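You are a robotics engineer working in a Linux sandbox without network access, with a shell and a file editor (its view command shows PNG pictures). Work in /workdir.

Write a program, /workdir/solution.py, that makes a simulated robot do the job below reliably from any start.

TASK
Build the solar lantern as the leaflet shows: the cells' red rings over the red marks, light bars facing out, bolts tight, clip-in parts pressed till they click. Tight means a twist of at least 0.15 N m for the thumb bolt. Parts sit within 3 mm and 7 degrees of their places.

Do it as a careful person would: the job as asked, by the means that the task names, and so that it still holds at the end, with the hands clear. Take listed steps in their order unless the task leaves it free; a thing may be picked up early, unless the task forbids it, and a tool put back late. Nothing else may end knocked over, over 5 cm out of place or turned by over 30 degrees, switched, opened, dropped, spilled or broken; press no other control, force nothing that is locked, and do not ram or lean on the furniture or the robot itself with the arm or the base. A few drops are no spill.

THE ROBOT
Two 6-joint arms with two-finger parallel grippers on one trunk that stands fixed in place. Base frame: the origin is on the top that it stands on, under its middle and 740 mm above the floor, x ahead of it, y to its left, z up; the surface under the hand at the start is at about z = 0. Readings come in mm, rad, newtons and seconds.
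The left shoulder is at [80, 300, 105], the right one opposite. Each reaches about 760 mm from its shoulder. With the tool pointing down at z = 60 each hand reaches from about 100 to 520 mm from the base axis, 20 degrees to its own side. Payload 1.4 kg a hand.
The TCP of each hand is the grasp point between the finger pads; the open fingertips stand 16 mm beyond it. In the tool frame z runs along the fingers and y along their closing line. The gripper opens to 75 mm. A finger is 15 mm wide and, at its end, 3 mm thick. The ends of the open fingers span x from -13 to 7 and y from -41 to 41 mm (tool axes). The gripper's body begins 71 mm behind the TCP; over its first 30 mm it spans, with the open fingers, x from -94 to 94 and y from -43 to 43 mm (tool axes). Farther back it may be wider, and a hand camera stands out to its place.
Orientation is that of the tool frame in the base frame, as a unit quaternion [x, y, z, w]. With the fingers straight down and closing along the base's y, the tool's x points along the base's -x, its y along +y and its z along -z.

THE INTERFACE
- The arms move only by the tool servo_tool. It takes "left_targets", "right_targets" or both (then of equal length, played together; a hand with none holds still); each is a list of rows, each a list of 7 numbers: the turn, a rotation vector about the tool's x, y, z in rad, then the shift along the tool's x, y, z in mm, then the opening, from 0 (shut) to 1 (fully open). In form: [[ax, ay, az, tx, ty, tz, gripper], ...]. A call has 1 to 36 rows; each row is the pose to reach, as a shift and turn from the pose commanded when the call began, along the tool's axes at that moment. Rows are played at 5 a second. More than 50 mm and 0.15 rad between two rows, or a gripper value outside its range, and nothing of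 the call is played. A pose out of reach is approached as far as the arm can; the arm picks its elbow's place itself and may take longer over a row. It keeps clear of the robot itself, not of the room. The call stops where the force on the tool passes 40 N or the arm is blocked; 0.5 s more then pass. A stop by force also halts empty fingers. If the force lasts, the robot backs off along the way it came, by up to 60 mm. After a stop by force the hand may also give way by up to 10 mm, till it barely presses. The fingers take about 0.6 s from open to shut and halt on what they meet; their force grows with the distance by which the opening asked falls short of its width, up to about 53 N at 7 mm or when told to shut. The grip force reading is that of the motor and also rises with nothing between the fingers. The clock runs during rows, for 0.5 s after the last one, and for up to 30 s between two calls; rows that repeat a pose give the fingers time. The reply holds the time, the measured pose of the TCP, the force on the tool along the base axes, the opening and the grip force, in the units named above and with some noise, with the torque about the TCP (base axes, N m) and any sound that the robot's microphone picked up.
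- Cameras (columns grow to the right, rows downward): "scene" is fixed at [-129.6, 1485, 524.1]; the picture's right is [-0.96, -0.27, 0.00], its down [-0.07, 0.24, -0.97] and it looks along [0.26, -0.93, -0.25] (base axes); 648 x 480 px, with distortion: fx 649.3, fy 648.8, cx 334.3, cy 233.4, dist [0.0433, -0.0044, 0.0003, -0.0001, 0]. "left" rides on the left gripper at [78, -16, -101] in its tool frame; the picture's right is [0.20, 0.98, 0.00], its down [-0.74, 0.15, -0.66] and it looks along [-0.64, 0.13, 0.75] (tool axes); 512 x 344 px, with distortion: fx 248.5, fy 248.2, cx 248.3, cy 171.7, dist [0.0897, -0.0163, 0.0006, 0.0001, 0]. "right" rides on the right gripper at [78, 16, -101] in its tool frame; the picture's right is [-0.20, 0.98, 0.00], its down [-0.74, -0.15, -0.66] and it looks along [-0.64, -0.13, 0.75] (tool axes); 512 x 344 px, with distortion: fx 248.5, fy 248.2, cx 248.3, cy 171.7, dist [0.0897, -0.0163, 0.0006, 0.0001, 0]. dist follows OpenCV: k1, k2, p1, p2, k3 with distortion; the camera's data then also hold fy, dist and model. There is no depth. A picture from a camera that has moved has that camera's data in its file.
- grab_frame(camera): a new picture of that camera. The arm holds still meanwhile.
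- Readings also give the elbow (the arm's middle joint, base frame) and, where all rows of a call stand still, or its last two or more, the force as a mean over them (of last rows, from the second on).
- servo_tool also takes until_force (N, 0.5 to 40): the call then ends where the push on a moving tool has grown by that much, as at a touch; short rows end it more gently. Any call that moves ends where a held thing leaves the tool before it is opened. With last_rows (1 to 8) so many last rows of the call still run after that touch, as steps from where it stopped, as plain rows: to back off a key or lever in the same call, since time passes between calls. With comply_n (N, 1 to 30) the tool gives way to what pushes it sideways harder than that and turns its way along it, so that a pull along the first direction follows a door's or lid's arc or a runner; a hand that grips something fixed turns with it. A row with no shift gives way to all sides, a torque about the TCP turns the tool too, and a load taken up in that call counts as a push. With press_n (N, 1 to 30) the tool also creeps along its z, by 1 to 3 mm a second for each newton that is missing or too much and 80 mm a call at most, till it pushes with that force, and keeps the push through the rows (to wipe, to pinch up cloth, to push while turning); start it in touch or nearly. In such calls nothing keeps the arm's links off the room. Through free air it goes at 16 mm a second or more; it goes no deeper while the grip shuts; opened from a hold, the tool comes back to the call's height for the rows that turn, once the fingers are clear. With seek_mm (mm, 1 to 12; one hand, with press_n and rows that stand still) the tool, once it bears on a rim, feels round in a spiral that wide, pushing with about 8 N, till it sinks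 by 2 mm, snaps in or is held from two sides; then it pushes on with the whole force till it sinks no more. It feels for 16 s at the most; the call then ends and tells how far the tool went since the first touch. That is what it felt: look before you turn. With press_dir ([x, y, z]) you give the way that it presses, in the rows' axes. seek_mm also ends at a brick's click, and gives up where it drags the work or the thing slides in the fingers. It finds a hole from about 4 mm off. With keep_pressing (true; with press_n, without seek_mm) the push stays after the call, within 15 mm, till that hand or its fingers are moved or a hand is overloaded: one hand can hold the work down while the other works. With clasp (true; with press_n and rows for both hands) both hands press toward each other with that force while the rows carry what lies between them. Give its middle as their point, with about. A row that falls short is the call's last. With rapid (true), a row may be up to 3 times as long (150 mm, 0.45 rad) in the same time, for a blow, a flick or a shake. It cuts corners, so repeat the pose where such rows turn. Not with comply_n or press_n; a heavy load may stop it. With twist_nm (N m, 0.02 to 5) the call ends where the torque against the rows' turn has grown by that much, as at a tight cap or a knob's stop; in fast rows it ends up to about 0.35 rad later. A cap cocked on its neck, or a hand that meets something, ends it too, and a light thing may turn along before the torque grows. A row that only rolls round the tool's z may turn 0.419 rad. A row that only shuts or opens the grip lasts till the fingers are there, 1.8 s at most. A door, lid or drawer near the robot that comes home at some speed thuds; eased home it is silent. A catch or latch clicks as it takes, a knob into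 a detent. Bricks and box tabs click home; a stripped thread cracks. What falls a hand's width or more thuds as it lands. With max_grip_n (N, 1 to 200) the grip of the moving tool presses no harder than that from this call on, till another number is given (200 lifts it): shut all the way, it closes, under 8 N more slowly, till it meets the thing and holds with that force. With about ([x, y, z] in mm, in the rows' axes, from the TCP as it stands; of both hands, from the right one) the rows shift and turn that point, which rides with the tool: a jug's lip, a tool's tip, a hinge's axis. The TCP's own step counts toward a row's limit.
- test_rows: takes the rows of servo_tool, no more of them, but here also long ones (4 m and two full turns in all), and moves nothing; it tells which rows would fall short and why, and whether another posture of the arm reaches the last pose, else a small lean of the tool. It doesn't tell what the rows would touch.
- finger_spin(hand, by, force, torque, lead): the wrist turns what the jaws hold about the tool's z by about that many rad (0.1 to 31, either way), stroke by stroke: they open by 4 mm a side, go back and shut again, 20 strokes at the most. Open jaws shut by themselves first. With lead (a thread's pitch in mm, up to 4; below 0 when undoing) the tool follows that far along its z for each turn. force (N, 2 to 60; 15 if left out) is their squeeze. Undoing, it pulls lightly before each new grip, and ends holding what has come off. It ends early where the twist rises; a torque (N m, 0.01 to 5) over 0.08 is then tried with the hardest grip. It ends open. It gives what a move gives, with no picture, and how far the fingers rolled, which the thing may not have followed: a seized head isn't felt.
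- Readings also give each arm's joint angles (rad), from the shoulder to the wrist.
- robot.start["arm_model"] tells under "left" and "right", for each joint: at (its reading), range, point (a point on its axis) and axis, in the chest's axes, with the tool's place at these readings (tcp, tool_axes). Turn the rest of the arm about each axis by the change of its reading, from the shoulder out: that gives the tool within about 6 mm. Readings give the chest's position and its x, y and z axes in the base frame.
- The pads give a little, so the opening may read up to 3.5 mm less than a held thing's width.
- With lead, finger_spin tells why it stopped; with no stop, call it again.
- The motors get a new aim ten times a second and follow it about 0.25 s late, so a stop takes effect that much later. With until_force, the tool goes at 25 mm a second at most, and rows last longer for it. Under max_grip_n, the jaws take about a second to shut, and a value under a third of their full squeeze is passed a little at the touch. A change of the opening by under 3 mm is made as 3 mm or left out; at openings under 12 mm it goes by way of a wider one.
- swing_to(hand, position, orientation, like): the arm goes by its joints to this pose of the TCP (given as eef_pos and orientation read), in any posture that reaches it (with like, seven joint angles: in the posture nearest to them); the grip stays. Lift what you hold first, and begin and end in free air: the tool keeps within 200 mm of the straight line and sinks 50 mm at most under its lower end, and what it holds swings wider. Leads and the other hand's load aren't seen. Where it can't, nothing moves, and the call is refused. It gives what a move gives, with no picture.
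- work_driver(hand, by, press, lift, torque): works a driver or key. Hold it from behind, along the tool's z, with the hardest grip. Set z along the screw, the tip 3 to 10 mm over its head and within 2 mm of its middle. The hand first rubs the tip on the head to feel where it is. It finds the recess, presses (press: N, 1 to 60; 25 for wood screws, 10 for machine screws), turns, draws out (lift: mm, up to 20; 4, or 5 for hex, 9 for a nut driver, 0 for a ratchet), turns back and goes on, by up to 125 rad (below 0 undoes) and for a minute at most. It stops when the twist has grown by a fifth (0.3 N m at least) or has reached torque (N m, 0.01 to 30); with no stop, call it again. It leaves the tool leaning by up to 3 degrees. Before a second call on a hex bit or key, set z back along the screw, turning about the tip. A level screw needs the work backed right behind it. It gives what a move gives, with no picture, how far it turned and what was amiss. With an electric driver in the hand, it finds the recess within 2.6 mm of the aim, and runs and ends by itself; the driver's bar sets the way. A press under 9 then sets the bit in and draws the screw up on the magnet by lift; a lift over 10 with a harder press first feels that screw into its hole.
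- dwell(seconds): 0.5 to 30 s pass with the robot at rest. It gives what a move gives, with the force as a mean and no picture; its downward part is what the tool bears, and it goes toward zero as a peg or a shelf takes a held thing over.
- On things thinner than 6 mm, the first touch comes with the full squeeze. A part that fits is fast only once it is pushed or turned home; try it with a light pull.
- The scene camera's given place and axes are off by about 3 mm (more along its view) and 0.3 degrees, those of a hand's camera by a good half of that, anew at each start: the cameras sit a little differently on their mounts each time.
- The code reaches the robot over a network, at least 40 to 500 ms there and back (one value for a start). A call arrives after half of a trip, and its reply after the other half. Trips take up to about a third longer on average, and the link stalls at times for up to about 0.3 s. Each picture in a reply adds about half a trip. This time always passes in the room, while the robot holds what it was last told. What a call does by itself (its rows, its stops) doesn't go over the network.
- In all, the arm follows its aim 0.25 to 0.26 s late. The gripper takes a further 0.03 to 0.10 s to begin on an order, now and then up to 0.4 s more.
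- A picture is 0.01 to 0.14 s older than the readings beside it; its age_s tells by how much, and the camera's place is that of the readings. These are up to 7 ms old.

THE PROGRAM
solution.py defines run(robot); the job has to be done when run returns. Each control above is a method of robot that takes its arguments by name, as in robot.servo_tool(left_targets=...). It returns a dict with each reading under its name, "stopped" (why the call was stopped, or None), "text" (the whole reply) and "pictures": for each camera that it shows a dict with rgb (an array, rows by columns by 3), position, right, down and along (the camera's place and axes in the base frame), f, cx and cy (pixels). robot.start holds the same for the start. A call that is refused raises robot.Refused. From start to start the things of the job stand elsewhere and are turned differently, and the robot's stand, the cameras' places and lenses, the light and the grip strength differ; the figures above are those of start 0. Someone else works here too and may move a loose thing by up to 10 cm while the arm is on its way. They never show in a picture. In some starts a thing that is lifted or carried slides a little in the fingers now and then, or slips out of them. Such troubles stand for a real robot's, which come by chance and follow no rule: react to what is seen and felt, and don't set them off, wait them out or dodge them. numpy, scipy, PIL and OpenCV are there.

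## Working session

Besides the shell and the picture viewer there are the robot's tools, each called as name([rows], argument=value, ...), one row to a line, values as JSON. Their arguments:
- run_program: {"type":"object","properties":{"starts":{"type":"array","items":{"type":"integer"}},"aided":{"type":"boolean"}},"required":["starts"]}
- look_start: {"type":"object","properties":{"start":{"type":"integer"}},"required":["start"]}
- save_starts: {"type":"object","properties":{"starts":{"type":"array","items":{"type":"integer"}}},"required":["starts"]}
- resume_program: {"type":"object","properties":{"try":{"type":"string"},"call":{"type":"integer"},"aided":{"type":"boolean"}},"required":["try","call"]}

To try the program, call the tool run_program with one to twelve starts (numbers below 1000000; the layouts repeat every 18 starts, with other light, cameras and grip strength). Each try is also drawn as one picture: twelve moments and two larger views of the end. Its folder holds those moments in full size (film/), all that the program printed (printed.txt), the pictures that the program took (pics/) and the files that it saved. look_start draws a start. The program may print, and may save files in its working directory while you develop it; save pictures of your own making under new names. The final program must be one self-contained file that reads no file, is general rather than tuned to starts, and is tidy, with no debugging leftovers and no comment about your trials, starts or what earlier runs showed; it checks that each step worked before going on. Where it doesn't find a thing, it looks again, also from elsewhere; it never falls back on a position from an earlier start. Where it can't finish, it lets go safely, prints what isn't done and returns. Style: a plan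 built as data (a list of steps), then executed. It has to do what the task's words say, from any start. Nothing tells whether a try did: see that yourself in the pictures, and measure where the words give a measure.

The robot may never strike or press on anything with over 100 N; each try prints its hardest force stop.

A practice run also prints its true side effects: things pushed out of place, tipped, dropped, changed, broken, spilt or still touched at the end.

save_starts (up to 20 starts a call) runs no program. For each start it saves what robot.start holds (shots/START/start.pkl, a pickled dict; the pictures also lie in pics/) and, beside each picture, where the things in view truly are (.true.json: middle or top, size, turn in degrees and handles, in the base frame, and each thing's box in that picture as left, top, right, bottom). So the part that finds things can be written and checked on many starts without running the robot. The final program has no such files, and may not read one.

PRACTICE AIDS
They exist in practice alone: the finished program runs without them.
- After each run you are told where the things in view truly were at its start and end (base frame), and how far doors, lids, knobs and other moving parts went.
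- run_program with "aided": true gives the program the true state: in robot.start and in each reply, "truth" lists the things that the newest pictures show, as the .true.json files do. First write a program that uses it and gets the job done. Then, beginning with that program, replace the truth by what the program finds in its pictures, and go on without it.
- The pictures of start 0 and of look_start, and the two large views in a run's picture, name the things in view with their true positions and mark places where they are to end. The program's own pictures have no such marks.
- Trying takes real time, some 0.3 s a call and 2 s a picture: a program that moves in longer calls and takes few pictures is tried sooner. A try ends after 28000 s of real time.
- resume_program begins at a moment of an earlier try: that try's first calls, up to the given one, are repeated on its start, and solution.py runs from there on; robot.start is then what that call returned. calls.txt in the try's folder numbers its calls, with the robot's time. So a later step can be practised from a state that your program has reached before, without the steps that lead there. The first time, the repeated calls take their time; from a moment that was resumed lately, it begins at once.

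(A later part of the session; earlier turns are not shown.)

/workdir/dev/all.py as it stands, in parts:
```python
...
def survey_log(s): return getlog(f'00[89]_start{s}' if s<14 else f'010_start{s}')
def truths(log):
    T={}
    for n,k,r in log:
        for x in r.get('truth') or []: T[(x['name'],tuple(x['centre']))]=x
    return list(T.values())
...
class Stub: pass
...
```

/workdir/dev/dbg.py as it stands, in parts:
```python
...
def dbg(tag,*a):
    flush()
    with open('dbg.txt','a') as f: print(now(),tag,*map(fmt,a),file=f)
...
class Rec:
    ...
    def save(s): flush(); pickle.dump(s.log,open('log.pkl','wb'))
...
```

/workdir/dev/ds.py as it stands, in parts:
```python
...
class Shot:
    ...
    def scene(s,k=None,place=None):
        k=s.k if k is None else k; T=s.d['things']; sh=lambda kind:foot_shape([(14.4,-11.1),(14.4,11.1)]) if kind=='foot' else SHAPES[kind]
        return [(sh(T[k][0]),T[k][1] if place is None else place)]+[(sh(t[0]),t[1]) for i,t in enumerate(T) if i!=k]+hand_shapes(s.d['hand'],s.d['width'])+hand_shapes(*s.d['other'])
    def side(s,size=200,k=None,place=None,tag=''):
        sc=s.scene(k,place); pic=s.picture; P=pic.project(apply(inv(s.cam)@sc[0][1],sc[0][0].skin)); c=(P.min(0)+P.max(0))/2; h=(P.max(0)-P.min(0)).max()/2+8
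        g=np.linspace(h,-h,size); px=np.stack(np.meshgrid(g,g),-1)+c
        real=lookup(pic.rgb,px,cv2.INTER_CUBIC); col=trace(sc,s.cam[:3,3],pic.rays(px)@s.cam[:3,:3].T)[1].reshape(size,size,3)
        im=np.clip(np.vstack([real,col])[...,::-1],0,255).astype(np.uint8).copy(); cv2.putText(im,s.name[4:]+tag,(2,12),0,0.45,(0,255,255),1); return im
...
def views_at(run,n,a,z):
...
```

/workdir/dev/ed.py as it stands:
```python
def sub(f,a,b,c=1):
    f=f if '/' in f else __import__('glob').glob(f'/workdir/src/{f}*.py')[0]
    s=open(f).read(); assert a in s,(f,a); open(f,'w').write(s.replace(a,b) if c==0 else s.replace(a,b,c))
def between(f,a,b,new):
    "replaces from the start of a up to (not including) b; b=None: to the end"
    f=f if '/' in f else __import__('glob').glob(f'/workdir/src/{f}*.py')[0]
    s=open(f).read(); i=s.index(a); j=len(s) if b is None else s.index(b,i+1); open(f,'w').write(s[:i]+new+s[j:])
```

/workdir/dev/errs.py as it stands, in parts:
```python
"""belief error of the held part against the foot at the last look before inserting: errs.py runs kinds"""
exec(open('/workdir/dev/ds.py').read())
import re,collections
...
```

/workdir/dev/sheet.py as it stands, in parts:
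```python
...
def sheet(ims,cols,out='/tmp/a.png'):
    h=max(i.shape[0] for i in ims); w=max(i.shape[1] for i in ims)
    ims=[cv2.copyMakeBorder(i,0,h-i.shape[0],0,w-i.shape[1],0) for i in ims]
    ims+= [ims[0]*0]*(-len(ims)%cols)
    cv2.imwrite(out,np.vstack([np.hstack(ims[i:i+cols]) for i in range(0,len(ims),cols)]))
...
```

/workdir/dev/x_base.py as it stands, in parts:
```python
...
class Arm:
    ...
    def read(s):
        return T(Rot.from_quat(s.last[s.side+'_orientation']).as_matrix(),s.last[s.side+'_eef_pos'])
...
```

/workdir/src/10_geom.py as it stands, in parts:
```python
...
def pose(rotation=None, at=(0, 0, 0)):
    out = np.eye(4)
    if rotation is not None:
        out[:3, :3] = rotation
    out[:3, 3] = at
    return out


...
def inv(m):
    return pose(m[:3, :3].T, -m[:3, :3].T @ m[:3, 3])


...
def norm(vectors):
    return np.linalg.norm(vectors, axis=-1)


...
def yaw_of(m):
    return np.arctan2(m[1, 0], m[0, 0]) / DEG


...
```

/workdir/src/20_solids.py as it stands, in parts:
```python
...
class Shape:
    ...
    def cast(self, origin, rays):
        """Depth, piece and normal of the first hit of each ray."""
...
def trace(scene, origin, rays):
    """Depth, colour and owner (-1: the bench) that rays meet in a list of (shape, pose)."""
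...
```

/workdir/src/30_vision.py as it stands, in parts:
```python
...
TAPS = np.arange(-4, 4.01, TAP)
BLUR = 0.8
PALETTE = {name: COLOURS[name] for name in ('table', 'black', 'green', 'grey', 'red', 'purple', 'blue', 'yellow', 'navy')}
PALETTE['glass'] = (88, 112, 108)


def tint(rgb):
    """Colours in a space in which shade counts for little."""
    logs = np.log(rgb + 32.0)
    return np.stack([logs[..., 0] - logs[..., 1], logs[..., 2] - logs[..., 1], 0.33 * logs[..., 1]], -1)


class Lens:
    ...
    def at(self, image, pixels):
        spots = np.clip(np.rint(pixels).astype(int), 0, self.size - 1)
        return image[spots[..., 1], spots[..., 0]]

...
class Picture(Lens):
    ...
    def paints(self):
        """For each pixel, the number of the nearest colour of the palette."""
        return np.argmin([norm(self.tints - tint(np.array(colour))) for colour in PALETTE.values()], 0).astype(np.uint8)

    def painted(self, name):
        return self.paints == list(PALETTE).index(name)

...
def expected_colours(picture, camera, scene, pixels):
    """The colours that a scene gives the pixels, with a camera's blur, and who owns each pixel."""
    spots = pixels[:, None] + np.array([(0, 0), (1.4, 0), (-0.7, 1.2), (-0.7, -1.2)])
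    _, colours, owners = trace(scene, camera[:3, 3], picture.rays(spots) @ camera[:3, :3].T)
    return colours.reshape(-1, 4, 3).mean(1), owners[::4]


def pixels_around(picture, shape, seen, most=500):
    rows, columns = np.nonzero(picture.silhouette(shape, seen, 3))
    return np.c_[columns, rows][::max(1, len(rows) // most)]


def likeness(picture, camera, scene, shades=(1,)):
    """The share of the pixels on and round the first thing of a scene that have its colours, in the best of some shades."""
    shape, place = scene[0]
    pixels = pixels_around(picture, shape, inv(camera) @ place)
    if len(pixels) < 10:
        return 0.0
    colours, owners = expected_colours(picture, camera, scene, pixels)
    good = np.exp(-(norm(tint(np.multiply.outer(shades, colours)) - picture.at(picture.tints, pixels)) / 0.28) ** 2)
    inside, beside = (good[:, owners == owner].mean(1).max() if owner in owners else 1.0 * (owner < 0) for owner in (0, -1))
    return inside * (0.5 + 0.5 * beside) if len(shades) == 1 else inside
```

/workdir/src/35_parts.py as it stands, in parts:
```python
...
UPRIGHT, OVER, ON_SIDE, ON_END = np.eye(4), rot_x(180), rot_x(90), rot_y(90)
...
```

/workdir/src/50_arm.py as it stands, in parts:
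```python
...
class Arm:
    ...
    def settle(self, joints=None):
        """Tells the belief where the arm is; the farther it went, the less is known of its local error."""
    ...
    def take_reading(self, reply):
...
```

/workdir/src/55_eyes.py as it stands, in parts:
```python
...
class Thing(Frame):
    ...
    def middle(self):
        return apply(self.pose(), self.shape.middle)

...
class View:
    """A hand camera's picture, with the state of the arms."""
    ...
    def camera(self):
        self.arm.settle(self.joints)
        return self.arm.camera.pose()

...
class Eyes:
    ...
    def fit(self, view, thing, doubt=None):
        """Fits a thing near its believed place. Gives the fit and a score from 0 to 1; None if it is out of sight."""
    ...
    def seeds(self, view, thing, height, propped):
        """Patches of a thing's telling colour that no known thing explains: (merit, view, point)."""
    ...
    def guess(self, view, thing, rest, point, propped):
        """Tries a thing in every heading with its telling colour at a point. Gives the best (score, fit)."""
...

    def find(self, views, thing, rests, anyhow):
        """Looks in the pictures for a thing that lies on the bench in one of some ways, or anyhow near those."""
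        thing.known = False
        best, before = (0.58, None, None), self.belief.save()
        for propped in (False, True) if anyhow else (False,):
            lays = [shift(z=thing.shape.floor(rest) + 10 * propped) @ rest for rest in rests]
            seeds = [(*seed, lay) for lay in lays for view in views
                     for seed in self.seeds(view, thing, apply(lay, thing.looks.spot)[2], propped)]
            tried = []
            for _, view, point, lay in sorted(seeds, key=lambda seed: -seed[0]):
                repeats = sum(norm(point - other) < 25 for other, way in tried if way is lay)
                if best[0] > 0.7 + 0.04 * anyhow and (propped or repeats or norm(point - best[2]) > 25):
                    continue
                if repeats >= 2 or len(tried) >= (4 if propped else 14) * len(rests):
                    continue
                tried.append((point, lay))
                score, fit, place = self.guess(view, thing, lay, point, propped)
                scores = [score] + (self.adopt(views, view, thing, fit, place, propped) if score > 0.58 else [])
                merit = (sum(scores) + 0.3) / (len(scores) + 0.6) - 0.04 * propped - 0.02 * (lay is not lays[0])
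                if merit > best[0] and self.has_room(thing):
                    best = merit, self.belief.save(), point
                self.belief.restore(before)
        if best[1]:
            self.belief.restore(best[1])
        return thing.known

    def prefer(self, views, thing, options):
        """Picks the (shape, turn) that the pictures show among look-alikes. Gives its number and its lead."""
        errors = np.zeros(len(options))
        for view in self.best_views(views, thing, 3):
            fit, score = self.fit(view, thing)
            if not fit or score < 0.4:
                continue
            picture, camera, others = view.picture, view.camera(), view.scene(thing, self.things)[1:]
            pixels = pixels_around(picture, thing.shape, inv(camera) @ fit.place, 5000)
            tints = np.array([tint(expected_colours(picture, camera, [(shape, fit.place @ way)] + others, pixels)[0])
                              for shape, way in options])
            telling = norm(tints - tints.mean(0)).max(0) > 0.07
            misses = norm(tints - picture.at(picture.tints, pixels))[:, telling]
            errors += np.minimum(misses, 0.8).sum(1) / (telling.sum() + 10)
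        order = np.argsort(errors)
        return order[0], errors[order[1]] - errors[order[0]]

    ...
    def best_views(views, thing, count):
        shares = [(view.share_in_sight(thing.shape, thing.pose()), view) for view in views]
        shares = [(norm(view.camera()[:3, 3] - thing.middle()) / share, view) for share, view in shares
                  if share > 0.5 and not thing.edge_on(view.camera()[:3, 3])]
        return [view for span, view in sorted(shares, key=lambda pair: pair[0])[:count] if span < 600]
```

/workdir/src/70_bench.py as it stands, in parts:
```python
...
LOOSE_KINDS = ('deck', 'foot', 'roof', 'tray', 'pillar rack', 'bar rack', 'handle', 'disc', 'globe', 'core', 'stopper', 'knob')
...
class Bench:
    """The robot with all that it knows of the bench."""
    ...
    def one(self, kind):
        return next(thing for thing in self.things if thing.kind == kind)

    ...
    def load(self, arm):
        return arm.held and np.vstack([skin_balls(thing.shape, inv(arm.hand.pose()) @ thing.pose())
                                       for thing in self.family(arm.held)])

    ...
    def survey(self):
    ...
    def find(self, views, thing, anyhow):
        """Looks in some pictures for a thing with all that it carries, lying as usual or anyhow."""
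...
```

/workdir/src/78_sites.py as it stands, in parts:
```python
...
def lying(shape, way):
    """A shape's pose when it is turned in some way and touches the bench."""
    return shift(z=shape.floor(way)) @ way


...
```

View /tmp/a.png

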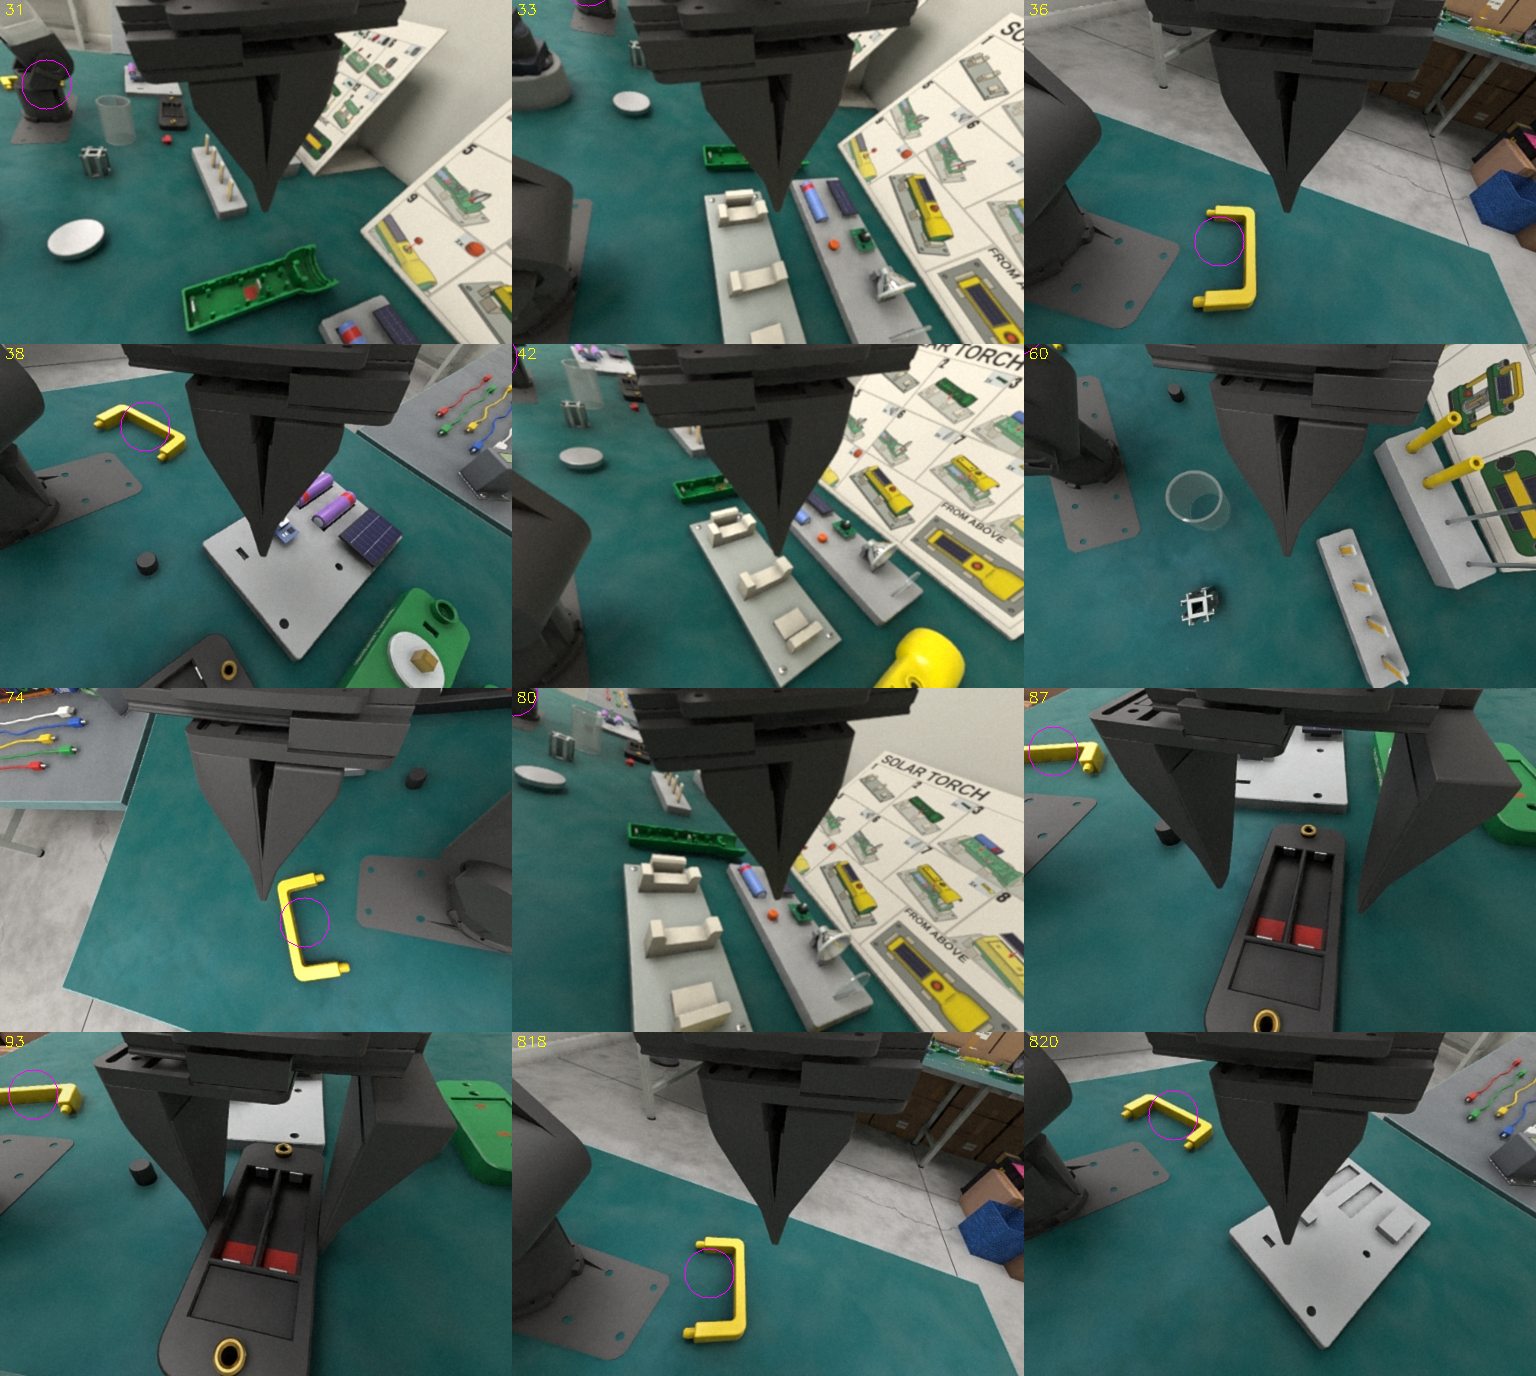

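```bash
cd /workdir; cat > /tmp/h2.py <<'EOF'
exec(open('/workdir/dev/ds.py').read())
b,V=views_at('35:49',34,35,38)
h=b.one('handle'); E=b.eyes
for v in V:
    lay=lying(h.shape,ON_SIDE)
    S=E.seeds(v,h,6,False); print('seeds',[(round(s[0],2),s[2]) for s in S])
    m=v.picture.painted('yellow'); print(m.sum())
    for s in S:
        r=E.guess(v,h,lay,s[2],False); print(r[0], r[1] and (r[1].edges,r[1].count,r[1].place[:3,3],yaw_of(r[1].place)))
print(b.find(V,h,True),h.pose())
print(np.unique(V[0].picture.paints[60:130,270:290],return_counts=True),list(PALETTE))
print(V[0].picture.rgb[100,278:292])
EOF
python3 /tmp/h2.py
```

```text
seeds [(np.float64(0.72), array([ 26.05, 446.14,   6.  ]))]
2638
0.5874389495185898 (np.float64(0.6736842105263158), 190, array([ 24.87, 422.19,  11.51]), np.float64(-158.53319367356133))
seeds [(np.float64(-0.07), array([ 11.56, 446.39,   6.  ]))]
1459
0.5406667178479545 (np.float64(0.8905109489051095), 137, array([ 24.14, 423.18,   8.62]), np.float64(-159.23907652838713))
False [[ -0.93  -0.    -0.37  21.34]
 [ -0.37  -0.     0.93 423.68]
 [ -0.     1.     0.     6.86]
 [  0.     0.     0.     1.  ]]
(array([0, 7, 9], dtype=uint8), array([574, 665, 161])) ['table', 'black', 'green', 'grey', 'red', 'purple', 'blue', 'yellow', 'navy', 'glass']
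[[ 48.  86.  78.]
 [ 65.  88.  61.]
 [137. 139.  73.]
 [225. 213. 106.]
 [237. 219.  92.]
 [239. 219.  87.]
 [239. 218.  88.]
 [238. 217.  87.]
 [239. 219.  88.]
 [241. 222.  90.]
 [235. 212.  85.]
 [188. 165.  54.]
 [115. 101.  22.]
 [ 83.  81.  37.]]
```

```bash
cd /workdir; cat dev/t_find.py; ls dev; cat dev/ed.py
```

```text
exec(open('/workdir/dev/all.py').read())
for s in [int(a) for a in sys.argv[1:]]:
    log=survey_log(s); R=Stub(); R.start=log[0][2]; b=Bench(R); views=[]; A={a.side:a for a in b.arms}; t0=time.time()
    for n,k,r in log[1:]:
        if n=='grab_frame': [a.settle() for a in b.arms]; views.append(View(A[k['camera']],r['pictures'][k['camera']]))
        else: [a.take_reading(r) for a in A.values()]
    b.look_over=lambda:views; b.survey(); T=truths(log); out=[]
    for t in b.things[:12]:
        x=[x for x in T if x['name'].endswith(t.kind)]
        e=f"{norm(t.middle()[:2]-x[0]['centre'][:2]):.0f}" if x and t.known else '?' if t.known else 'MISSING'
        if x and t.known and t.looks.turns and t.kind not in('stopper','handle'):
            c=360/t.looks.turns; e+=f"/{(yaw_of(t.pose())-x[0]['yaw']+c/2)%c-c/2:.0f}"
        out.append(f"{t.kind[:4]} {e}")
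    print(s,f'{time.time()-t0:.0f}s',' '.join(out),'|',' '.join(f'{t.kind[0]}{t.lead:.2f}' for t in b.things if t.kind in('deck','cell','bar')),[m[0]>0 for m in b.marks],flush=True)
all.py
b5.pkl
base0.py
check.py
cl.py
dbg.py
dry.py
ds.py
ed.py
errs.py
lg.sh
m1.py
mk.sh
ov.py
pecks.py
raw.py
rec.py
sheet.py
t_find.py
t_plan.py
t_site.py
tools.py
x_base.py
x_bolt.py
x_ho.py
x_land.py
x_own.py
x_run.py
x_survey.py
def sub(f,a,b,c=1):
    f=f if '/' in f else __import__('glob').glob(f'/workdir/src/{f}*.py')[0]
    s=open(f).read(); assert a in s,(f,a); open(f,'w').write(s.replace(a,b) if c==0 else s.replace(a,b,c))
def between(f,a,b,new):
    "replaces from the start of a up to (not including) b; b=None: to the end"
    f=f if '/' in f else __import__('glob').glob(f'/workdir/src/{f}*.py')[0]
    s=open(f).read(); i=s.index(a); j=len(s) if b is None else s.index(b,i+1); open(f,'w').write(s[:i]+new+s[j:])
```

```bash
cd /workdir; cat > /tmp/l1.py <<'EOF'
exec(open('/workdir/dev/ds.py').read())
from collections import defaultdict
R=defaultdict(list)
def like2(picture,camera,scene,variants):
    shape,place=scene[0]; pixels=pixels_around(picture,shape,inv(camera)@place)
    colours,owners=expected_colours(picture,camera,scene,pixels); out=[]
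    for shade,pale in variants:
        c=shade*(colours+pale*(colours.max(1,keepdims=True)-colours))
        good=np.exp(-(norm(tint(c)-picture.at(picture.tints,pixels))/0.28)**2)
        out.append([good[owners==o].mean() if o in owners else np.nan for o in (0,-1)])
    return np.array(out)
VAR=[(1,0),(1,0.15),(1,0.3),(1,-0.15),(0.7,0),(1.25,0)]
for d in sorted(glob.glob('/workdir/runs/0[23]*_start*'))[-60:][int(sys.argv[1])::2]:
    if not os.path.exists(d+'/dbg.txt') or not os.path.exists(d+'/log.pkl'): continue
    L=open(d+'/dbg.txt').read().split('\n')
    for i,l in enumerate(L):
        w=l.split()
        if len(w)>2 and w[1]=='take' and w[2] in LOOSE_KINDS and ' see ' in L[i+1] and w[2] in L[i+1]:
            f=glob.glob(f'{d}/ov/{int(L[i+1].split()[0]):04d}_*.pkl')
            try: s=Shot(f[0])
            except Exception: continue
            if s.kind!=w[2] or float(L[i+1].split(w[2])[1].split()[0].strip(';'))<0.3: continue
            R[s.kind].append((d[-11:],like2(s.picture,s.cam,s.scene(),VAR)))
pickle.dump(dict(R),open(f'/tmp/l{sys.argv[1]}.pkl','wb'))
EOF
(python3 /tmp/l1.py 0 & python3 /tmp/l1.py 1; wait); python3 - <<'EOF'
import pickle,numpy as np
np.set_printoptions(precision=2,suppress=True,linewidth=170)
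A=pickle.load(open('/tmp/l0.pkl','rb')); B=pickle.load(open('/tmp/l1.pkl','rb'))
for k in A:
    X=np.array([x[1] for x in A[k]+B.get(k,[])]); I=X[:,:,0]
    print(k,len(X),'p5/med base',np.nanpercentile(I[:,0],[5,50]),'pale',np.nanpercentile(I[:,:3].max(1),[5,50]),'+sat',np.nanpercentile(I[:,:4].max(1),[5,50]),'all',np.nanpercentile(I.max(1),[5,50]),'best',np.bincount(I.argmax(1),minlength=6),'beside',np.nanpercentile(X[:,0,1],[5,50]))
EOF
```

```text
foot 44 p5/med base [0.83 0.88] pale [0.83 0.88] +sat [0.83 0.88] all [0.86 0.9 ] best [12  9  5  0 16  2] beside [0.41 0.54]
deck 59 p5/med base [0.33 0.53] pale [0.57 0.71] +sat [0.57 0.71] all [0.59 0.74] best [ 1  6 22  0 30  0] beside [0.51 0.68]
stopper 132 p5/med base [0.43 0.77] pale [0.61 0.81] +sat [0.61 0.81] all [0.72 0.84] best [40 19  2  0 71  0] beside [0.07 0.43]
knob 46 p5/med base [0.76 0.82] pale [0.76 0.82] +sat [0.76 0.82] all [0.84 0.89] best [ 1  2  3  0 38  2] beside [0.44 0.63]
core 45 p5/med base [0.77 0.88] pale [0.77 0.89] +sat [0.77 0.89] all [0.88 0.93] best [ 7  5  0  0 33  0] beside [0.51 0.68]
globe 43 p5/med base [0.82 0.89] pale [0.86 0.95] +sat [0.89 0.95] all [0.89 0.95] best [ 2  4 31  5  0  1] beside [0.63 0.83]
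disc 44 p5/med base [0.75 0.89] pale [0.76 0.89] +sat [0.76 0.89] all [0.91 0.96] best [ 0  0  6  1 37  0] beside [0.51 0.71]
roof 43 p5/med base [0.42 0.68] pale [0.6 0.7] +sat [0.6 0.7] all [0.68 0.8 ] best [ 0  8  2  0 33  0] beside [0.46 0.66]
handle 55 p5/med base [0.34 0.49] pale [0.37 0.53] +sat [0.46 0.55] all [0.46 0.55] best [19  6  3 19  5  3] beside [0.2  0.73]
```

```bash
cd /workdir; cat > /tmp/l2.py <<'EOF'
exec(open('/workdir/dev/ds.py').read())
ims=[]
for d in sorted(glob.glob('/workdir/runs/0[23]*_start*'))[-50:]:
    if not os.path.exists(d+'/dbg.txt') or not os.path.exists(d+'/log.pkl'): continue
    L=open(d+'/dbg.txt').read().split('\n')
    for i,l in enumerate(L):
        w=l.split()
        if len(w)>2 and w[1]=='take' and w[2]=='handle' and ' see ' in L[i+1] and w[2] in L[i+1]:
            f=glob.glob(f'{d}/ov/{int(L[i+1].split()[0]):04d}_*.pkl')
            try: s=Shot(f[0])
            except Exception: continue
            if s.kind!='handle': continue
            sc=s.scene(); px=pixels_around(s.picture,sc[0][0],inv(s.cam)@sc[0][1],3000)
            col,own=expected_colours(s.picture,s.cam,sc,px); real=s.picture.at(s.picture.rgb,px)
            top=(own==0)&(col[:,0]>228); side=(own==0)&(abs(col[:,0]-165.6)<3)&(abs(col[:,1]-138)<3)
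            print(d[-11:],top.sum(),np.median(real[top],0),side.sum(),np.median(real[side],0),np.median(real[own==-1],0),L[i+1][:40])
            ims.append(s.side(180)); break
sheet(ims[-27:],9)
EOF
python3 /tmp/l2.py 2>/dev/null
```

```text
027_start21 534 [203.  178.   32.5] 108 [167. 147.  32.] [40. 63. 55.] 943 see l tray 0.84; handle 0.54 [-0.4 -
027_start22 598 [220.  191.5  20.5] 276 [134.5 116.5   5. ] [29. 67. 61.] 986 see l handle 0.51 [0.4 0.9 0.2 0.1 -
027_start24 538 [235.  217.  109.5] 19 [67. 60. 32.] [37. 80. 84.] 1013 see l handle 0.40
027_start29 721 [244. 217.  38.] 39 [79. 69.  3.] [28. 71. 68.] 903 see r handle 0.58 [-0.7 1.7 1.1 0.  
027_start32 790 [253. 228.  70.] 52 [109.   95.   26.5] [33. 78. 75.] 938 see l handle 0.55 [-0.8 1.2 1.5 -0.1
027_start35 561 [31. 80. 76.] 118 [26. 79. 75.] [28. 70. 66.] 1054 see l handle 0.00
028_start18 829 [167. 145.  22.] 255 [88. 79.  9.] [16.  47.  44.5] 857 see r handle 0.50 [0.2 -0.2 1.9 -0.2
028_start19 691 [190. 168.  34.] 106 [67.  62.5 16. ] [21. 59. 59.] 928 see r handle 0.57 [-1.5 1.8 1.6 0.1 
028_start25 579 [215. 184.  73.] 253 [55. 49.  7.] [49. 86. 84.] 769 see r handle 0.43 [-1.1 1.1 1.1 -0.1
028_start31 611 [255. 253.  67.] 65 [169. 153.  39.] [42. 94. 90.] 748 see l handle 0.60 [0.1 1.4 0.6 -0.1 
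029_start20 683 [191. 165.  35.] 44 [80.5 69.   6. ] [29. 66. 63.] 796 see r handle 0.66 [-1.8 1.7 0.  0.1 
029_start23 633 [196. 168.  30.] 18 [79.5 71.5 32. ] [36. 72. 71.] 814 see l handle 0.58 [0.3 1.4 0.7 0. -0
029_start26 615 [250. 230.  58.] 17 [80. 69.  5.] [31. 77. 75.] 764 see l handle 0.62 [2.3 1.  0.4 -0. -
029_start27 584 [250.  235.   90.5] 6 [100.   88.5  19. ] [37. 89. 89.] 767 see l handle 0.48 [1.1 1.1 0.6 -0. -
029_start28 708 [197.  174.   27.5] 21 [53. 47.  3.] [22. 56. 53.] 772 see r handle 0.63 [-0.  1.4 0.2 0.1 
029_start30 378 [254. 239.  73.] 339 [96. 83.  9.] [40. 92. 90.] 780 see r handle 0.64 [2.7 0.3 0.5 -0.3 
029_start33 673 [234. 222.  46.] 145 [97. 96. 23.] [26. 70. 72.] 956 see r handle 0.62 [-1.  2.8 0.1 -0. 
029_start34 614 [227.  194.5  38. ] 12 [99.  82.5  9.5] [33. 66. 64.] 963 see l handle 0.59 [-0.4 1.5 -1.6 0.1
030_start36 820 [184. 164.  28.] 255 [97. 89. 13.] [20. 56. 56.] 744 see r handle 0.53 [1.3 -0.3 -0.4 -0.
030_start37 750 [209. 173.  29.] 104 [79.  71.5 16.5] [23. 58. 53.] 813 see r handle 0.50 [-1.6 1.7 1.  0.1 
030_start39 721 [238. 201.  18.] 556 [199. 168.  40.] [67.  79.5 53. ] 804 see l tray 0.83 [1. -0.9 -0.4 -0.  0
030_start40 597 [254. 251.  56.] 264 [180. 159.  11.] [40. 92. 89.] 806 see l handle 0.60 [0.5 0.6 -0.9 0.1 
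030_start42 642 [255. 246. 114.] 14 [94.5 87.  39.5] [44. 92. 90.] 769 see l handle 0.49 [0.8 0.8 -0.3 -0. 
030_start50 796 [255. 240.  78.] 52 [105.  95.  30.] [35. 82. 81.] 836 see l handle 0.51 [-1.9 0.7 0.4 -0.1
030_start53 571 [207. 188.  29.] 120 [111.5 102.5  17. ] [24. 66. 65.] 738 see l handle 0.51 [-1.2 2.2 3.3 -0.1
035_start38 552 [152. 132.  50.] 263 [71. 61.  3.] [36. 66. 68.] 840 see r handle 0.43 [-2.1 1.7 -0.4 0. 
035_start41 592 [238. 205.  39.] 19 [101.  92.  37.] [46. 89. 89.] 749 see l handle 0.61 [0.9 1.1 -0.2 0.  
035_start43 780 [251. 228.  53.] 244 [135. 123.  23.] [31. 77. 77.] 785 see l handle 0.63 [0.3 1.2 -0.8 -0.1
035_start44 637 [228. 223.  86.] 13 [82. 74. 10.] [34. 82. 79.] 770 see l handle 0.49 [3.4 0.5 1.3 -0.1 
035_start46 678 [246. 216.  39.] 20 [70.  60.5  5. ] [30. 70. 67.] 826 see r handle 0.67 [-0.2 1.3 0.5 0.  
035_start48 611 [255. 248.  43.] 66 [186. 170.  42.] [38. 94. 92.] 741 see l handle 0.52 [1.5 0.1 -1.4 -0. 
```

View /tmp/a.png

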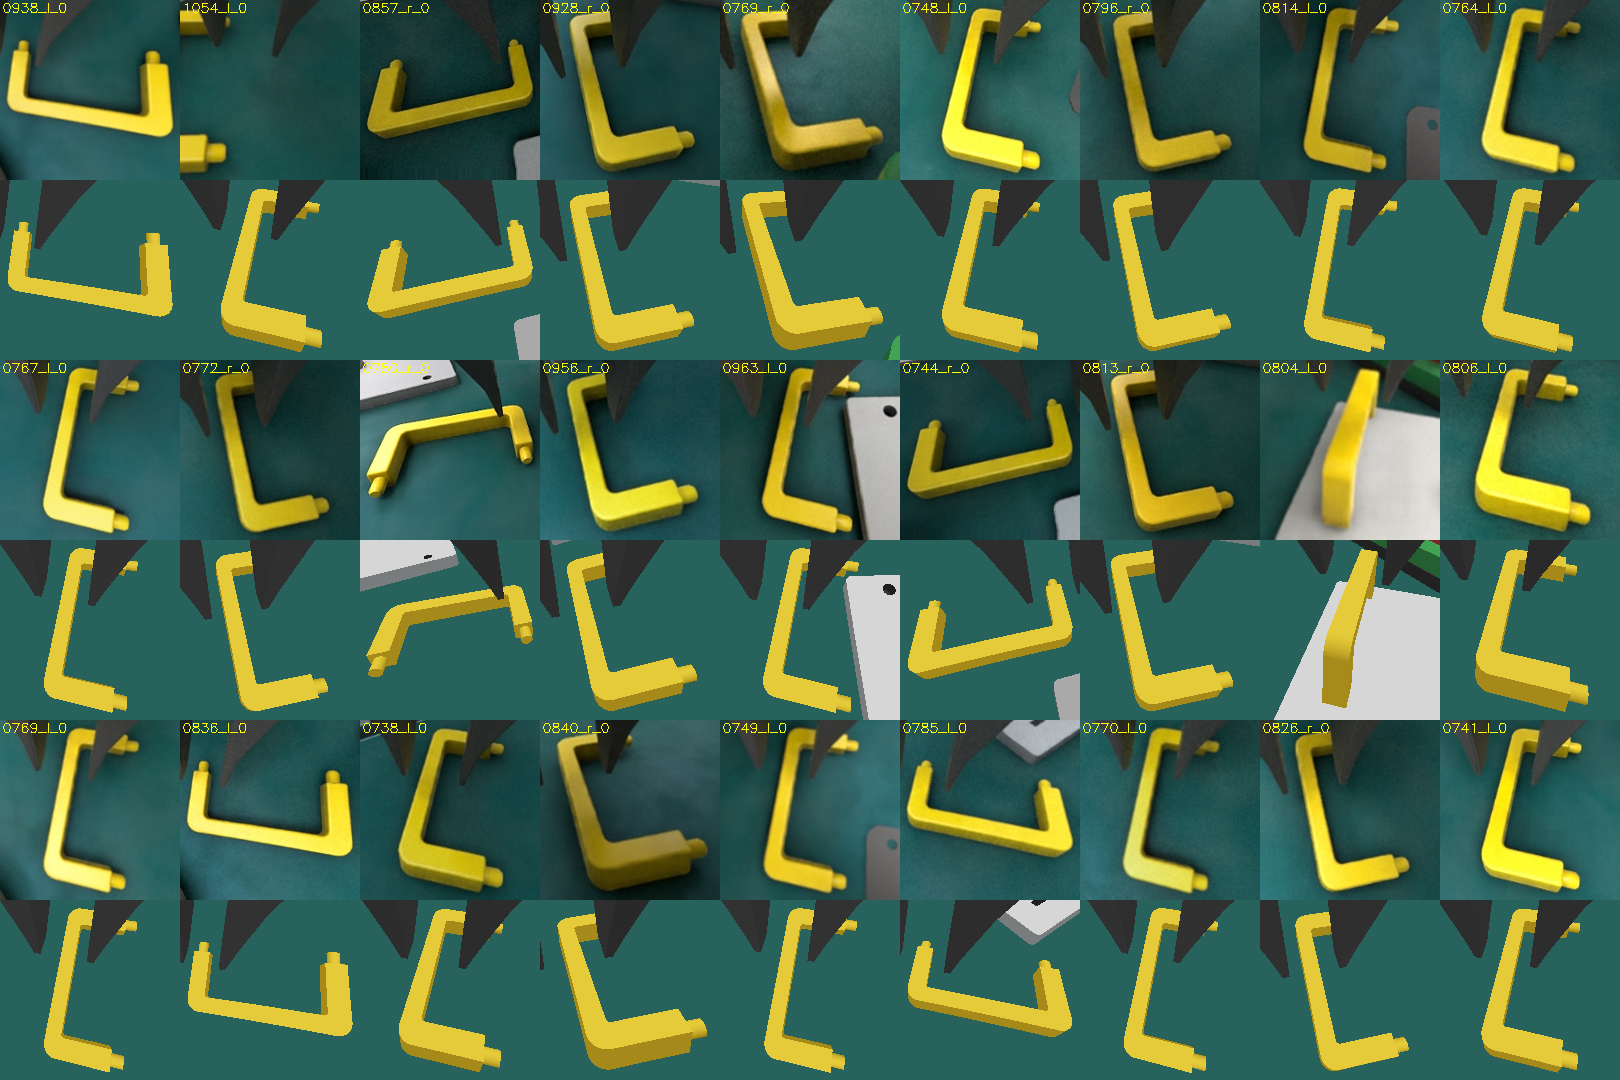

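```bash
cd /workdir; cat > /tmp/f2.py <<'EOF'
exec(open('/workdir/dev/ds.py').read())
mode=sys.argv[1]
old=likeness
def new(picture,camera,scene,shades=(1,)):
    shape,place=scene[0]
    pixels=pixels_around(picture,shape,inv(camera)@place)
    if len(pixels)<10: return 0.0
    colours,owners=expected_colours(picture,camera,scene,pixels)
    colours=colours+np.multiply.outer((-0.15,0,0.15,0.3),(colours.max(1,keepdims=True)-colours)*(owners==0)[:,None])
    good=np.exp(-(norm(tint(np.multiply.outer(shades,colours))-picture.at(picture.tints,pixels)).min(1)/0.28)**2)
    inside,beside=(good[:,owners==owner].mean(1).max() if owner in owners else 1.0*(owner<0) for owner in (0,-1))
    return inside*(0.5+0.5*beside) if len(shades)==1 else inside
if mode=='new': likeness=new
LAST=[0]
src=open('/workdir/src/55_eyes.py').read()
import textwrap,re
body=src[src.index('    def find(self, views, thing, rests'):src.index('    def prefer')]
exec(textwrap.dedent(body).replace('best, before = (0.58','best, before = (0.45').replace('score > 0.58','score > 0.45').replace('    if best[1]:','    LAST[0]=best\n    if best[1]:').replace('def find','def find2'))
for s in [int(a) for a in sys.argv[2:]]:
    log=survey_log(s); R=Stub(); R.start=log[0][2]; b=Bench(R); views=[]; A={a.side:a for a in b.arms}; t0=time.time()
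    for n,k,r in log[1:]:
        if n=='grab_frame': [a.settle() for a in b.arms]; views.append(View(A[k['camera']],r['pictures'][k['camera']]))
        else: [a.take_reading(r) for a in A.values()]
    b.look_over=lambda:views; b.view_of=lambda *a,**k:None; b.survey(); T=truths(log); out=[]
    for t in b.things[:12]:
        x=[x for x in T if x['name'].endswith(t.kind)]
        e=f"{norm(t.middle()[:2]-x[0]['centre'][:2]):.0f}" if x and t.known else '?' if t.known else 'MISSING'
        sc=[b.eyes.fit(v,t)[1] or 0 for v in b.eyes.best_views(views,t,2)] if t.known else [0]
        out.append(f"{t.kind[:4]} {e}:{np.mean(sc):.2f}")
    print(s,f'{time.time()-t0:.0f}s',' '.join(out),flush=True); out=[]
    for kind in ('deck','roof','handle','stopper','cell','pillar','bar','board'):
        before=b.belief.save(); t=Thing(b.belief,kind); b.things.append(t)
        if find2(b.eyes,views,t,t.looks.rests[:1],False): out.append(f'{kind} {LAST[0][0]:.2f} {np.round(LAST[0][2][:2])}')
        b.things.pop(); t.known=False
    print('   false:',*out,flush=True)
EOF
(timeout 570 python3 /tmp/f2.py old 0 1 2 3 4 5 6 7 8 > /tmp/o0.txt 2>&1 &  timeout 570 python3 /tmp/f2.py new 0 1 2 3 4 5 6 7 8 > /tmp/o1.txt 2>&1; wait); cat /tmp/o0.txt; echo; cat /tmp/o1.txt
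```

```text
0 40s deck 9:0.81 foot 6:0.82 roof 9:0.83 tray ?:0.91 pill ?:0.91 bar  ?:0.88 hand ?:0.73 disc 3:0.89 glob 3:0.94 core 9:0.86 stop 4:0.76 knob 4:0.87
   false: handle 0.48 [ 634. -165.] stopper 0.49 [289. 742.] pillar 0.52 [ 633. -136.]
1 37s deck 7:0.80 foot 8:0.82 roof 6:0.75 tray ?:0.91 pill ?:0.88 bar  ?:0.89 hand ?:0.80 disc 10:0.85 glob 7:0.94 core 8:0.84 stop 9:0.79 knob 10:0.75
   false: stopper 0.48 [280. 735.] pillar 0.61 [ 658. -136.]
2 56s deck 6:0.74 foot 10:0.85 roof 9:0.76 tray ?:0.90 pill ?:0.84 bar  ?:0.91 hand ?:0.77 disc 12:0.88 glob 12:0.92 core 13:0.86 stop 8:0.77 knob 9:0.88
   false: handle 0.45 [ 620. -186.] stopper 0.49 [281. 757.] pillar 0.54 [ 634. -176.]
3 39s deck 2:0.75 foot 2:0.85 roof 2:0.80 tray ?:0.88 pill ?:0.89 bar  ?:0.91 hand ?:0.56 disc 1:0.91 glob 1:0.87 core 2:0.86 stop ?:0.73 knob 1:0.87
   false: handle 0.49 [ 644. -257.] stopper 0.47 [274. 636.] pillar 0.60 [ 643. -256.]
4 34s deck 4:0.80 foot 2:0.84 roof 3:0.77 tray ?:0.89 pill ?:0.89 bar  ?:0.94 hand ?:0.72 disc 2:0.91 glob 3:0.87 core 2:0.89 stop 3:0.83 knob 0:0.89
   false: handle 0.48 [ 648. -224.] stopper 0.50 [274. 637.] pillar 0.59 [ 647. -224.]
5 51s deck 4:0.80 foot 4:0.84 roof 5:0.82 tray ?:0.91 pill ?:0.83 bar  ?:0.89 hand ?:0.57 disc 5:0.92 glob 7:0.86 core 4:0.87 stop ?:0.77 knob 3:0.89
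   false: handle 0.50 [627. -23.] pillar 0.54 [628. -54.]
6 53s deck 3:0.77 foot 4:0.83 roof 4:0.78 tray ?:0.92 pill ?:0.88 bar  ?:0.89 hand ?:0.71 disc 4:0.90 glob 4:0.90 core 5:0.83 stop ?:0.72 knob 4:0.80
   false: handle 0.50 [ 632. -292.] stopper 0.49 [276. 628.] pillar 0.58 [ 630. -269.]
7 51s deck 2:0.75 foot 3:0.86 roof 1:0.82 tray ?:0.85 pill ?:0.90 bar  ?:0.90 hand ?:0.64 disc 3:0.88 glob 4:0.89 core 6:0.80 stop 1:0.78 knob 4:0.84

0 38s deck 10:0.89 foot 7:0.83 roof 11:0.86 tray ?:0.90 pill ?:0.91 bar  ?:0.88 hand ?:0.83 disc 6:0.91 glob 7:0.92 core 10:0.88 stop 8:0.84 knob 4:0.89
   false: handle 0.50 [ 629. -171.] stopper 0.53 [288. 737.] pillar 0.55 [ 628. -142.]
1 39s deck 7:0.84 foot 8:0.84 roof 6:0.78 tray ?:0.91 pill ?:0.89 bar  ?:0.89 hand ?:0.84 disc 10:0.85 glob 7:0.95 core 8:0.85 stop 9:0.88 knob 10:0.76
   false: handle 0.50 [ 642. -164.] stopper 0.55 [280. 734.] pillar 0.66 [ 643. -103.] bar 0.48 [654. -11.]
2 37s deck 12:0.83 foot 13:0.86 roof 13:0.79 tray ?:0.89 pill ?:0.84 bar  ?:0.91 hand ?:0.88 disc 17:0.88 glob 16:0.93 core 17:0.87 stop 11:0.85 knob 12:0.90
   false: handle 0.53 [ 616. -188.] stopper 0.52 [277. 753.] pillar 0.57 [ 630. -178.] bar 0.51 [ 568. -423.]
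3 30s deck 6:0.84 foot 5:0.86 roof 5:0.83 tray ?:0.89 pill ?:0.89 bar  ?:0.90 hand ?:0.53 disc 4:0.91 glob 3:0.90 core 5:0.88 stop ?:0.84 knob 5:0.88
   false: handle 0.52 [ 629. -214.] stopper 0.53 [269. 636.] pillar 0.62 [ 638. -256.] bar 0.49 [658. -50.]
4 33s deck 4:0.87 foot 2:0.86 roof 3:0.80 tray ?:0.90 pill ?:0.89 bar  ?:0.94 hand ?:0.80 disc 2:0.92 glob 3:0.90 core 2:0.90 stop 3:0.87 knob 0:0.90
   false: handle 0.52 [ 648. -224.] stopper 0.54 [274. 637.] pillar 0.63 [ 647. -224.]
5 45s deck 10:0.86 foot 10:0.85 roof 11:0.85 tray ?:0.91 pill ?:0.83 bar  ?:0.89 hand ?:0.75 disc 9:0.93 glob 11:0.90 core 9:0.88 stop ?:0.82 knob 8:0.91
   false: handle 0.51 [623. -21.] pillar 0.58 [625.  17.] bar 0.46 [ 586. -340.]
6 47s deck 5:0.84 foot 5:0.85 roof 4:0.81 tray ?:0.92 pill ?:0.88 bar  ?:0.89 hand ?:0.83 disc 4:0.91 glob 4:0.91 core 4:0.84 stop ?:0.78 knob 4:0.77
   false: stopper 0.53 [271. 632.] pillar 0.63 [ 625. -264.]
7 35s deck 2:0.82 foot 0:0.87 roof 3:0.85 tray ?:0.85 pill ?:0.91 bar  ?:0.90 hand ?:0.88 disc 1:0.89 glob 1:0.93 core 4:0.82 stop 3:0.82 knob 1:0.85
   false: handle 0.51 [ 634. -115.] pillar 0.61 [ 633. -115.]
8 38s deck 9:0.88 foot 7:0.85 roof 12:0.86 tray ?:0.87 pill ?:0.88 bar  ?:0.90 hand ?:0.89 disc 10:0.92 glob 7:0.92 core 8:0.88 stop 10:0.86 knob 11:0.91
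```

```bash
cd /workdir; python3 - <<'EOF'
exec(open('dev/ed.py').read())
between('30','def likeness',None,'''def likeness(picture, camera, scene, shades=(1,)):
    """The share of the pixels on and round the first thing of a scene that have its colours, in the best of some shades."""
    shape, place = scene[0]
    pixels = pixels_around(picture, shape, inv(camera) @ place)
    if len(pixels) < 10:
        return 0.0
    colours, owners = expected_colours(picture, camera, scene, pixels)
    colours = colours + np.multiply.outer(GLARES, (colours.max(1, keepdims=True) - colours) * (owners == 0)[:, None])
    misses = norm(tint(np.multiply.outer(shades, colours)) - picture.at(picture.tints, pixels)).min(1)
    good = np.exp(-(misses / 0.28) ** 2)
    inside, beside = (good[:, owners == owner].mean(1).max() if owner in owners else 1.0 * (owner < 0) for owner in (0, -1))
    return inside * (0.5 + 0.5 * beside) if len(shades) == 1 else inside


def unexplained(picture, shape, seen, pixels):
    """How much of some pixels' colours is left over if each face of a shape, and the ground, may have any even colour."""
    rays = picture.rays(pixels[:, None] + BLUR_SPOTS) @ seen[:3, :3]
    depths, _, normals = shape.cast(inv(seen)[:3, 3], rays)
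    faces = np.c_[np.maximum(normals, 0), np.maximum(-normals, 0), np.isinf(depths)].reshape(len(pixels), len(BLUR_SPOTS), -1).mean(1)
    colours = picture.at(picture.rgb, pixels)
    return np.sqrt(np.mean((faces @ np.linalg.lstsq(faces, colours, rcond=None)[0] - colours) ** 2))
''')
sub('30',"""BLUR = 0.8
""","""BLUR = 0.8
BLUR_SPOTS = np.array([(0, 0), (1.4, 0), (-0.7, 1.2), (-0.7, -1.2)])
GLARES = (-0.15, 0, 0.15, 0.3)  # how much paler than its paint a glossy part may look
""")
sub('30',"""    spots = pixels[:, None] + np.array([(0, 0), (1.4, 0), (-0.7, 1.2), (-0.7, -1.2)])
    _, colours, owners = trace(scene, camera[:3, 3], picture.rays(spots) @ camera[:3, :3].T)
    return colours.reshape(-1, 4, 3).mean(1), owners[::4]""","""    _, colours, owners = trace(scene, camera[:3, 3], picture.rays(pixels[:, None] + BLUR_SPOTS) @ camera[:3, :3].T)
    return colours.reshape(len(pixels), -1, 3).mean(1), owners[::len(BLUR_SPOTS)]""")
EOF
python3 - <<'EOF'
import json,glob,numpy as np,collections
R=collections.defaultdict(list)
for f in glob.glob('/workdir/shots/*/pics/*.true.json'):
    d=json.load(open(f)); d=d if isinstance(d,list) else d.get('things',d)
    for x in d:
        if 'centre' in x: R[x['name']].append(x['centre'])
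for k,v in R.items():
    v=np.array(v); print(k,len(v),v.min(0),v.max(0))
EOF
```

```text
lantern foot 54 [ 146. -207.   10.] [421. 298.  10.]
dimmer board 45 [182.  94.  37.] [288. 494.  37.]
lantern deck 54 [241.  63.  20.] [454. 613.  20.]
lamp core 42 [ 141. -405.   19.] [540. 419.  19.]
light bar 216 [ 290. -361.   29.] [412. 132.  29.]
lantern globe 48 [  93. -410.   37.] [483. 207.  37.]
mirror disc 51 [ 115. -408.    9.] [599. 124.   9.]
lantern pillar 108 [ 429. -299.   54.] [500. 207.  54.]
lantern roof 54 [453. -76.   8.] [558. 497.   8.]
lantern cell 90 [157. 170.  16.] [303. 570.  16.]
dimmer knob 48 [ 145. -350.    8.] [513. 441.   8.]
port stopper 33 [ 146. -190.    6.] [445. 446.   6.]
thumb bolt 21 [ 437. -262.   74.] [478. 109.  74.]
```

```bash
cd /workdir; sed -n 1,132p src/45_belief.py | grep -n "def \|class " ; sed -n '/^class Frame/,$p' src/45_belief.py
```

```text
3:def spread_of(*values):
8:class Belief:
11:    def __init__(self):
15:    def enrol(self, frame, covariance):
21:    def save(self):
24:    def restore(self, saved):
29:    def relation(self, frame, reference):
34:    def doubt(self, frame, reference):
38:    def learn(self, frame, reference, seen, information):
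50:class Frame:
53:    def __init__(self, belief, parent, local, covariance):
57:    def pose(self):
60:    def own_jacobian(self):
63:    def jacobian(self):
70:    def nudge(self, change):
73:    def loosen(self, covariance):
76:    def fade(self, share):
81:    def put(self, parent, local, covariance):
86:    def turn_about(self, step):
93:    def hang_on(self, parent):
102:class Linkage(Frame):
105:    def __init__(self, belief, stand, sign):
111:    def levers(self, joints):
119:    def bend(self, joints):
122:    def set(self, joints):
126:    def own_jacobian(self):
130:    def nudge(self, change):
class Frame:
    """A pose on top of its parent's; its error is a twist in its own axes."""

    def __init__(self, belief, parent, local, covariance):
        self.belief, self.parent, self.local = belief, parent, local
        self.slots = belief.enrol(self, covariance)

    def pose(self):
        return self.parent.pose() @ self.local if self.parent else self.local

    def own_jacobian(self):
        return np.eye(6)

    def jacobian(self):
        out = np.zeros((6, len(self.belief.covariance)))
        if self.parent:
            out += adjoint(inv(self.local)) @ self.parent.jacobian()
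        out[:, self.slots] += self.own_jacobian()
        return out

    def nudge(self, change):
        self.local = self.local @ step_of(change)

    def loosen(self, covariance):
        self.belief.covariance[self.slots, self.slots] += covariance

    def fade(self, share):
        """Keeps only this share of the link between the frame's error and all else."""
        self.belief.covariance[self.slots] *= share
        self.belief.covariance[:, self.slots] *= share

    def put(self, parent, local, covariance):
        self.parent, self.local = parent, local
        self.fade(0)
        self.loosen(covariance)

    def turn_about(self, step):
        """The frame was believed to lie one way round, and lies another."""
        back, covariance = adjoint(inv(step)), self.belief.covariance
        self.local = self.local @ step
        covariance[self.slots] = back @ covariance[self.slots]
        covariance[:, self.slots] = covariance[:, self.slots] @ back.T

    def hang_on(self, parent):
        """From now on the frame moves with another parent; it stays where it is."""
        local, rows = self.belief.relation(self, parent)
        self.parent, self.local = parent, local
        covariance = self.belief.covariance
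        covariance[self.slots] = rows @ covariance
        covariance[:, self.slots] = covariance @ rows.T


class Linkage(Frame):
    """The tool on an arm's stand. Each joint is off its reading by an offset and a sag under the hand's weight."""

    def __init__(self, belief, stand, sign):
        spread = np.array([1.5, 1.5, 1.5, 3.5, 2, 2, 0.01, 0.5, 0.5, 1.5, 1.5, 1.5]) * DEG
        super().__init__(belief, stand, np.eye(4), np.diag(spread ** 2))
        self.sign, self.errors = sign, np.zeros(12)
        self.joints = self.settled = np.zeros(6)

    def levers(self, joints):
        """The weight's lever about each joint, per 400 mm."""
        *links, tool = link_poses(self.sign, joints)
        middle = tool[..., :3, :] @ (-40, 0, -120, 1)
        axes = ((2, self.sign), (1, 1), (1, 1), (1, 1), (2, -self.sign), (0, self.sign))
        return np.stack([way * np.cross(middle - link[..., :3, 3], link[..., :3, axis])[..., 2]
                         for link, (axis, way) in zip(links, axes)], -1) / 400

    def bend(self, joints):
        return self.errors[:6] + self.errors[6:] * self.levers(joints)

    def set(self, joints):
        self.joints = joints
        self.local = link_poses(self.sign, joints + self.bend(joints))[-1]

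    def own_jacobian(self):
        screws = joint_screws(self.sign, self.joints + self.bend(self.joints))
        return np.c_[screws, screws * self.levers(self.joints)]

    def nudge(self, change):
        self.errors = self.errors + change
        self.set(self.joints)
```

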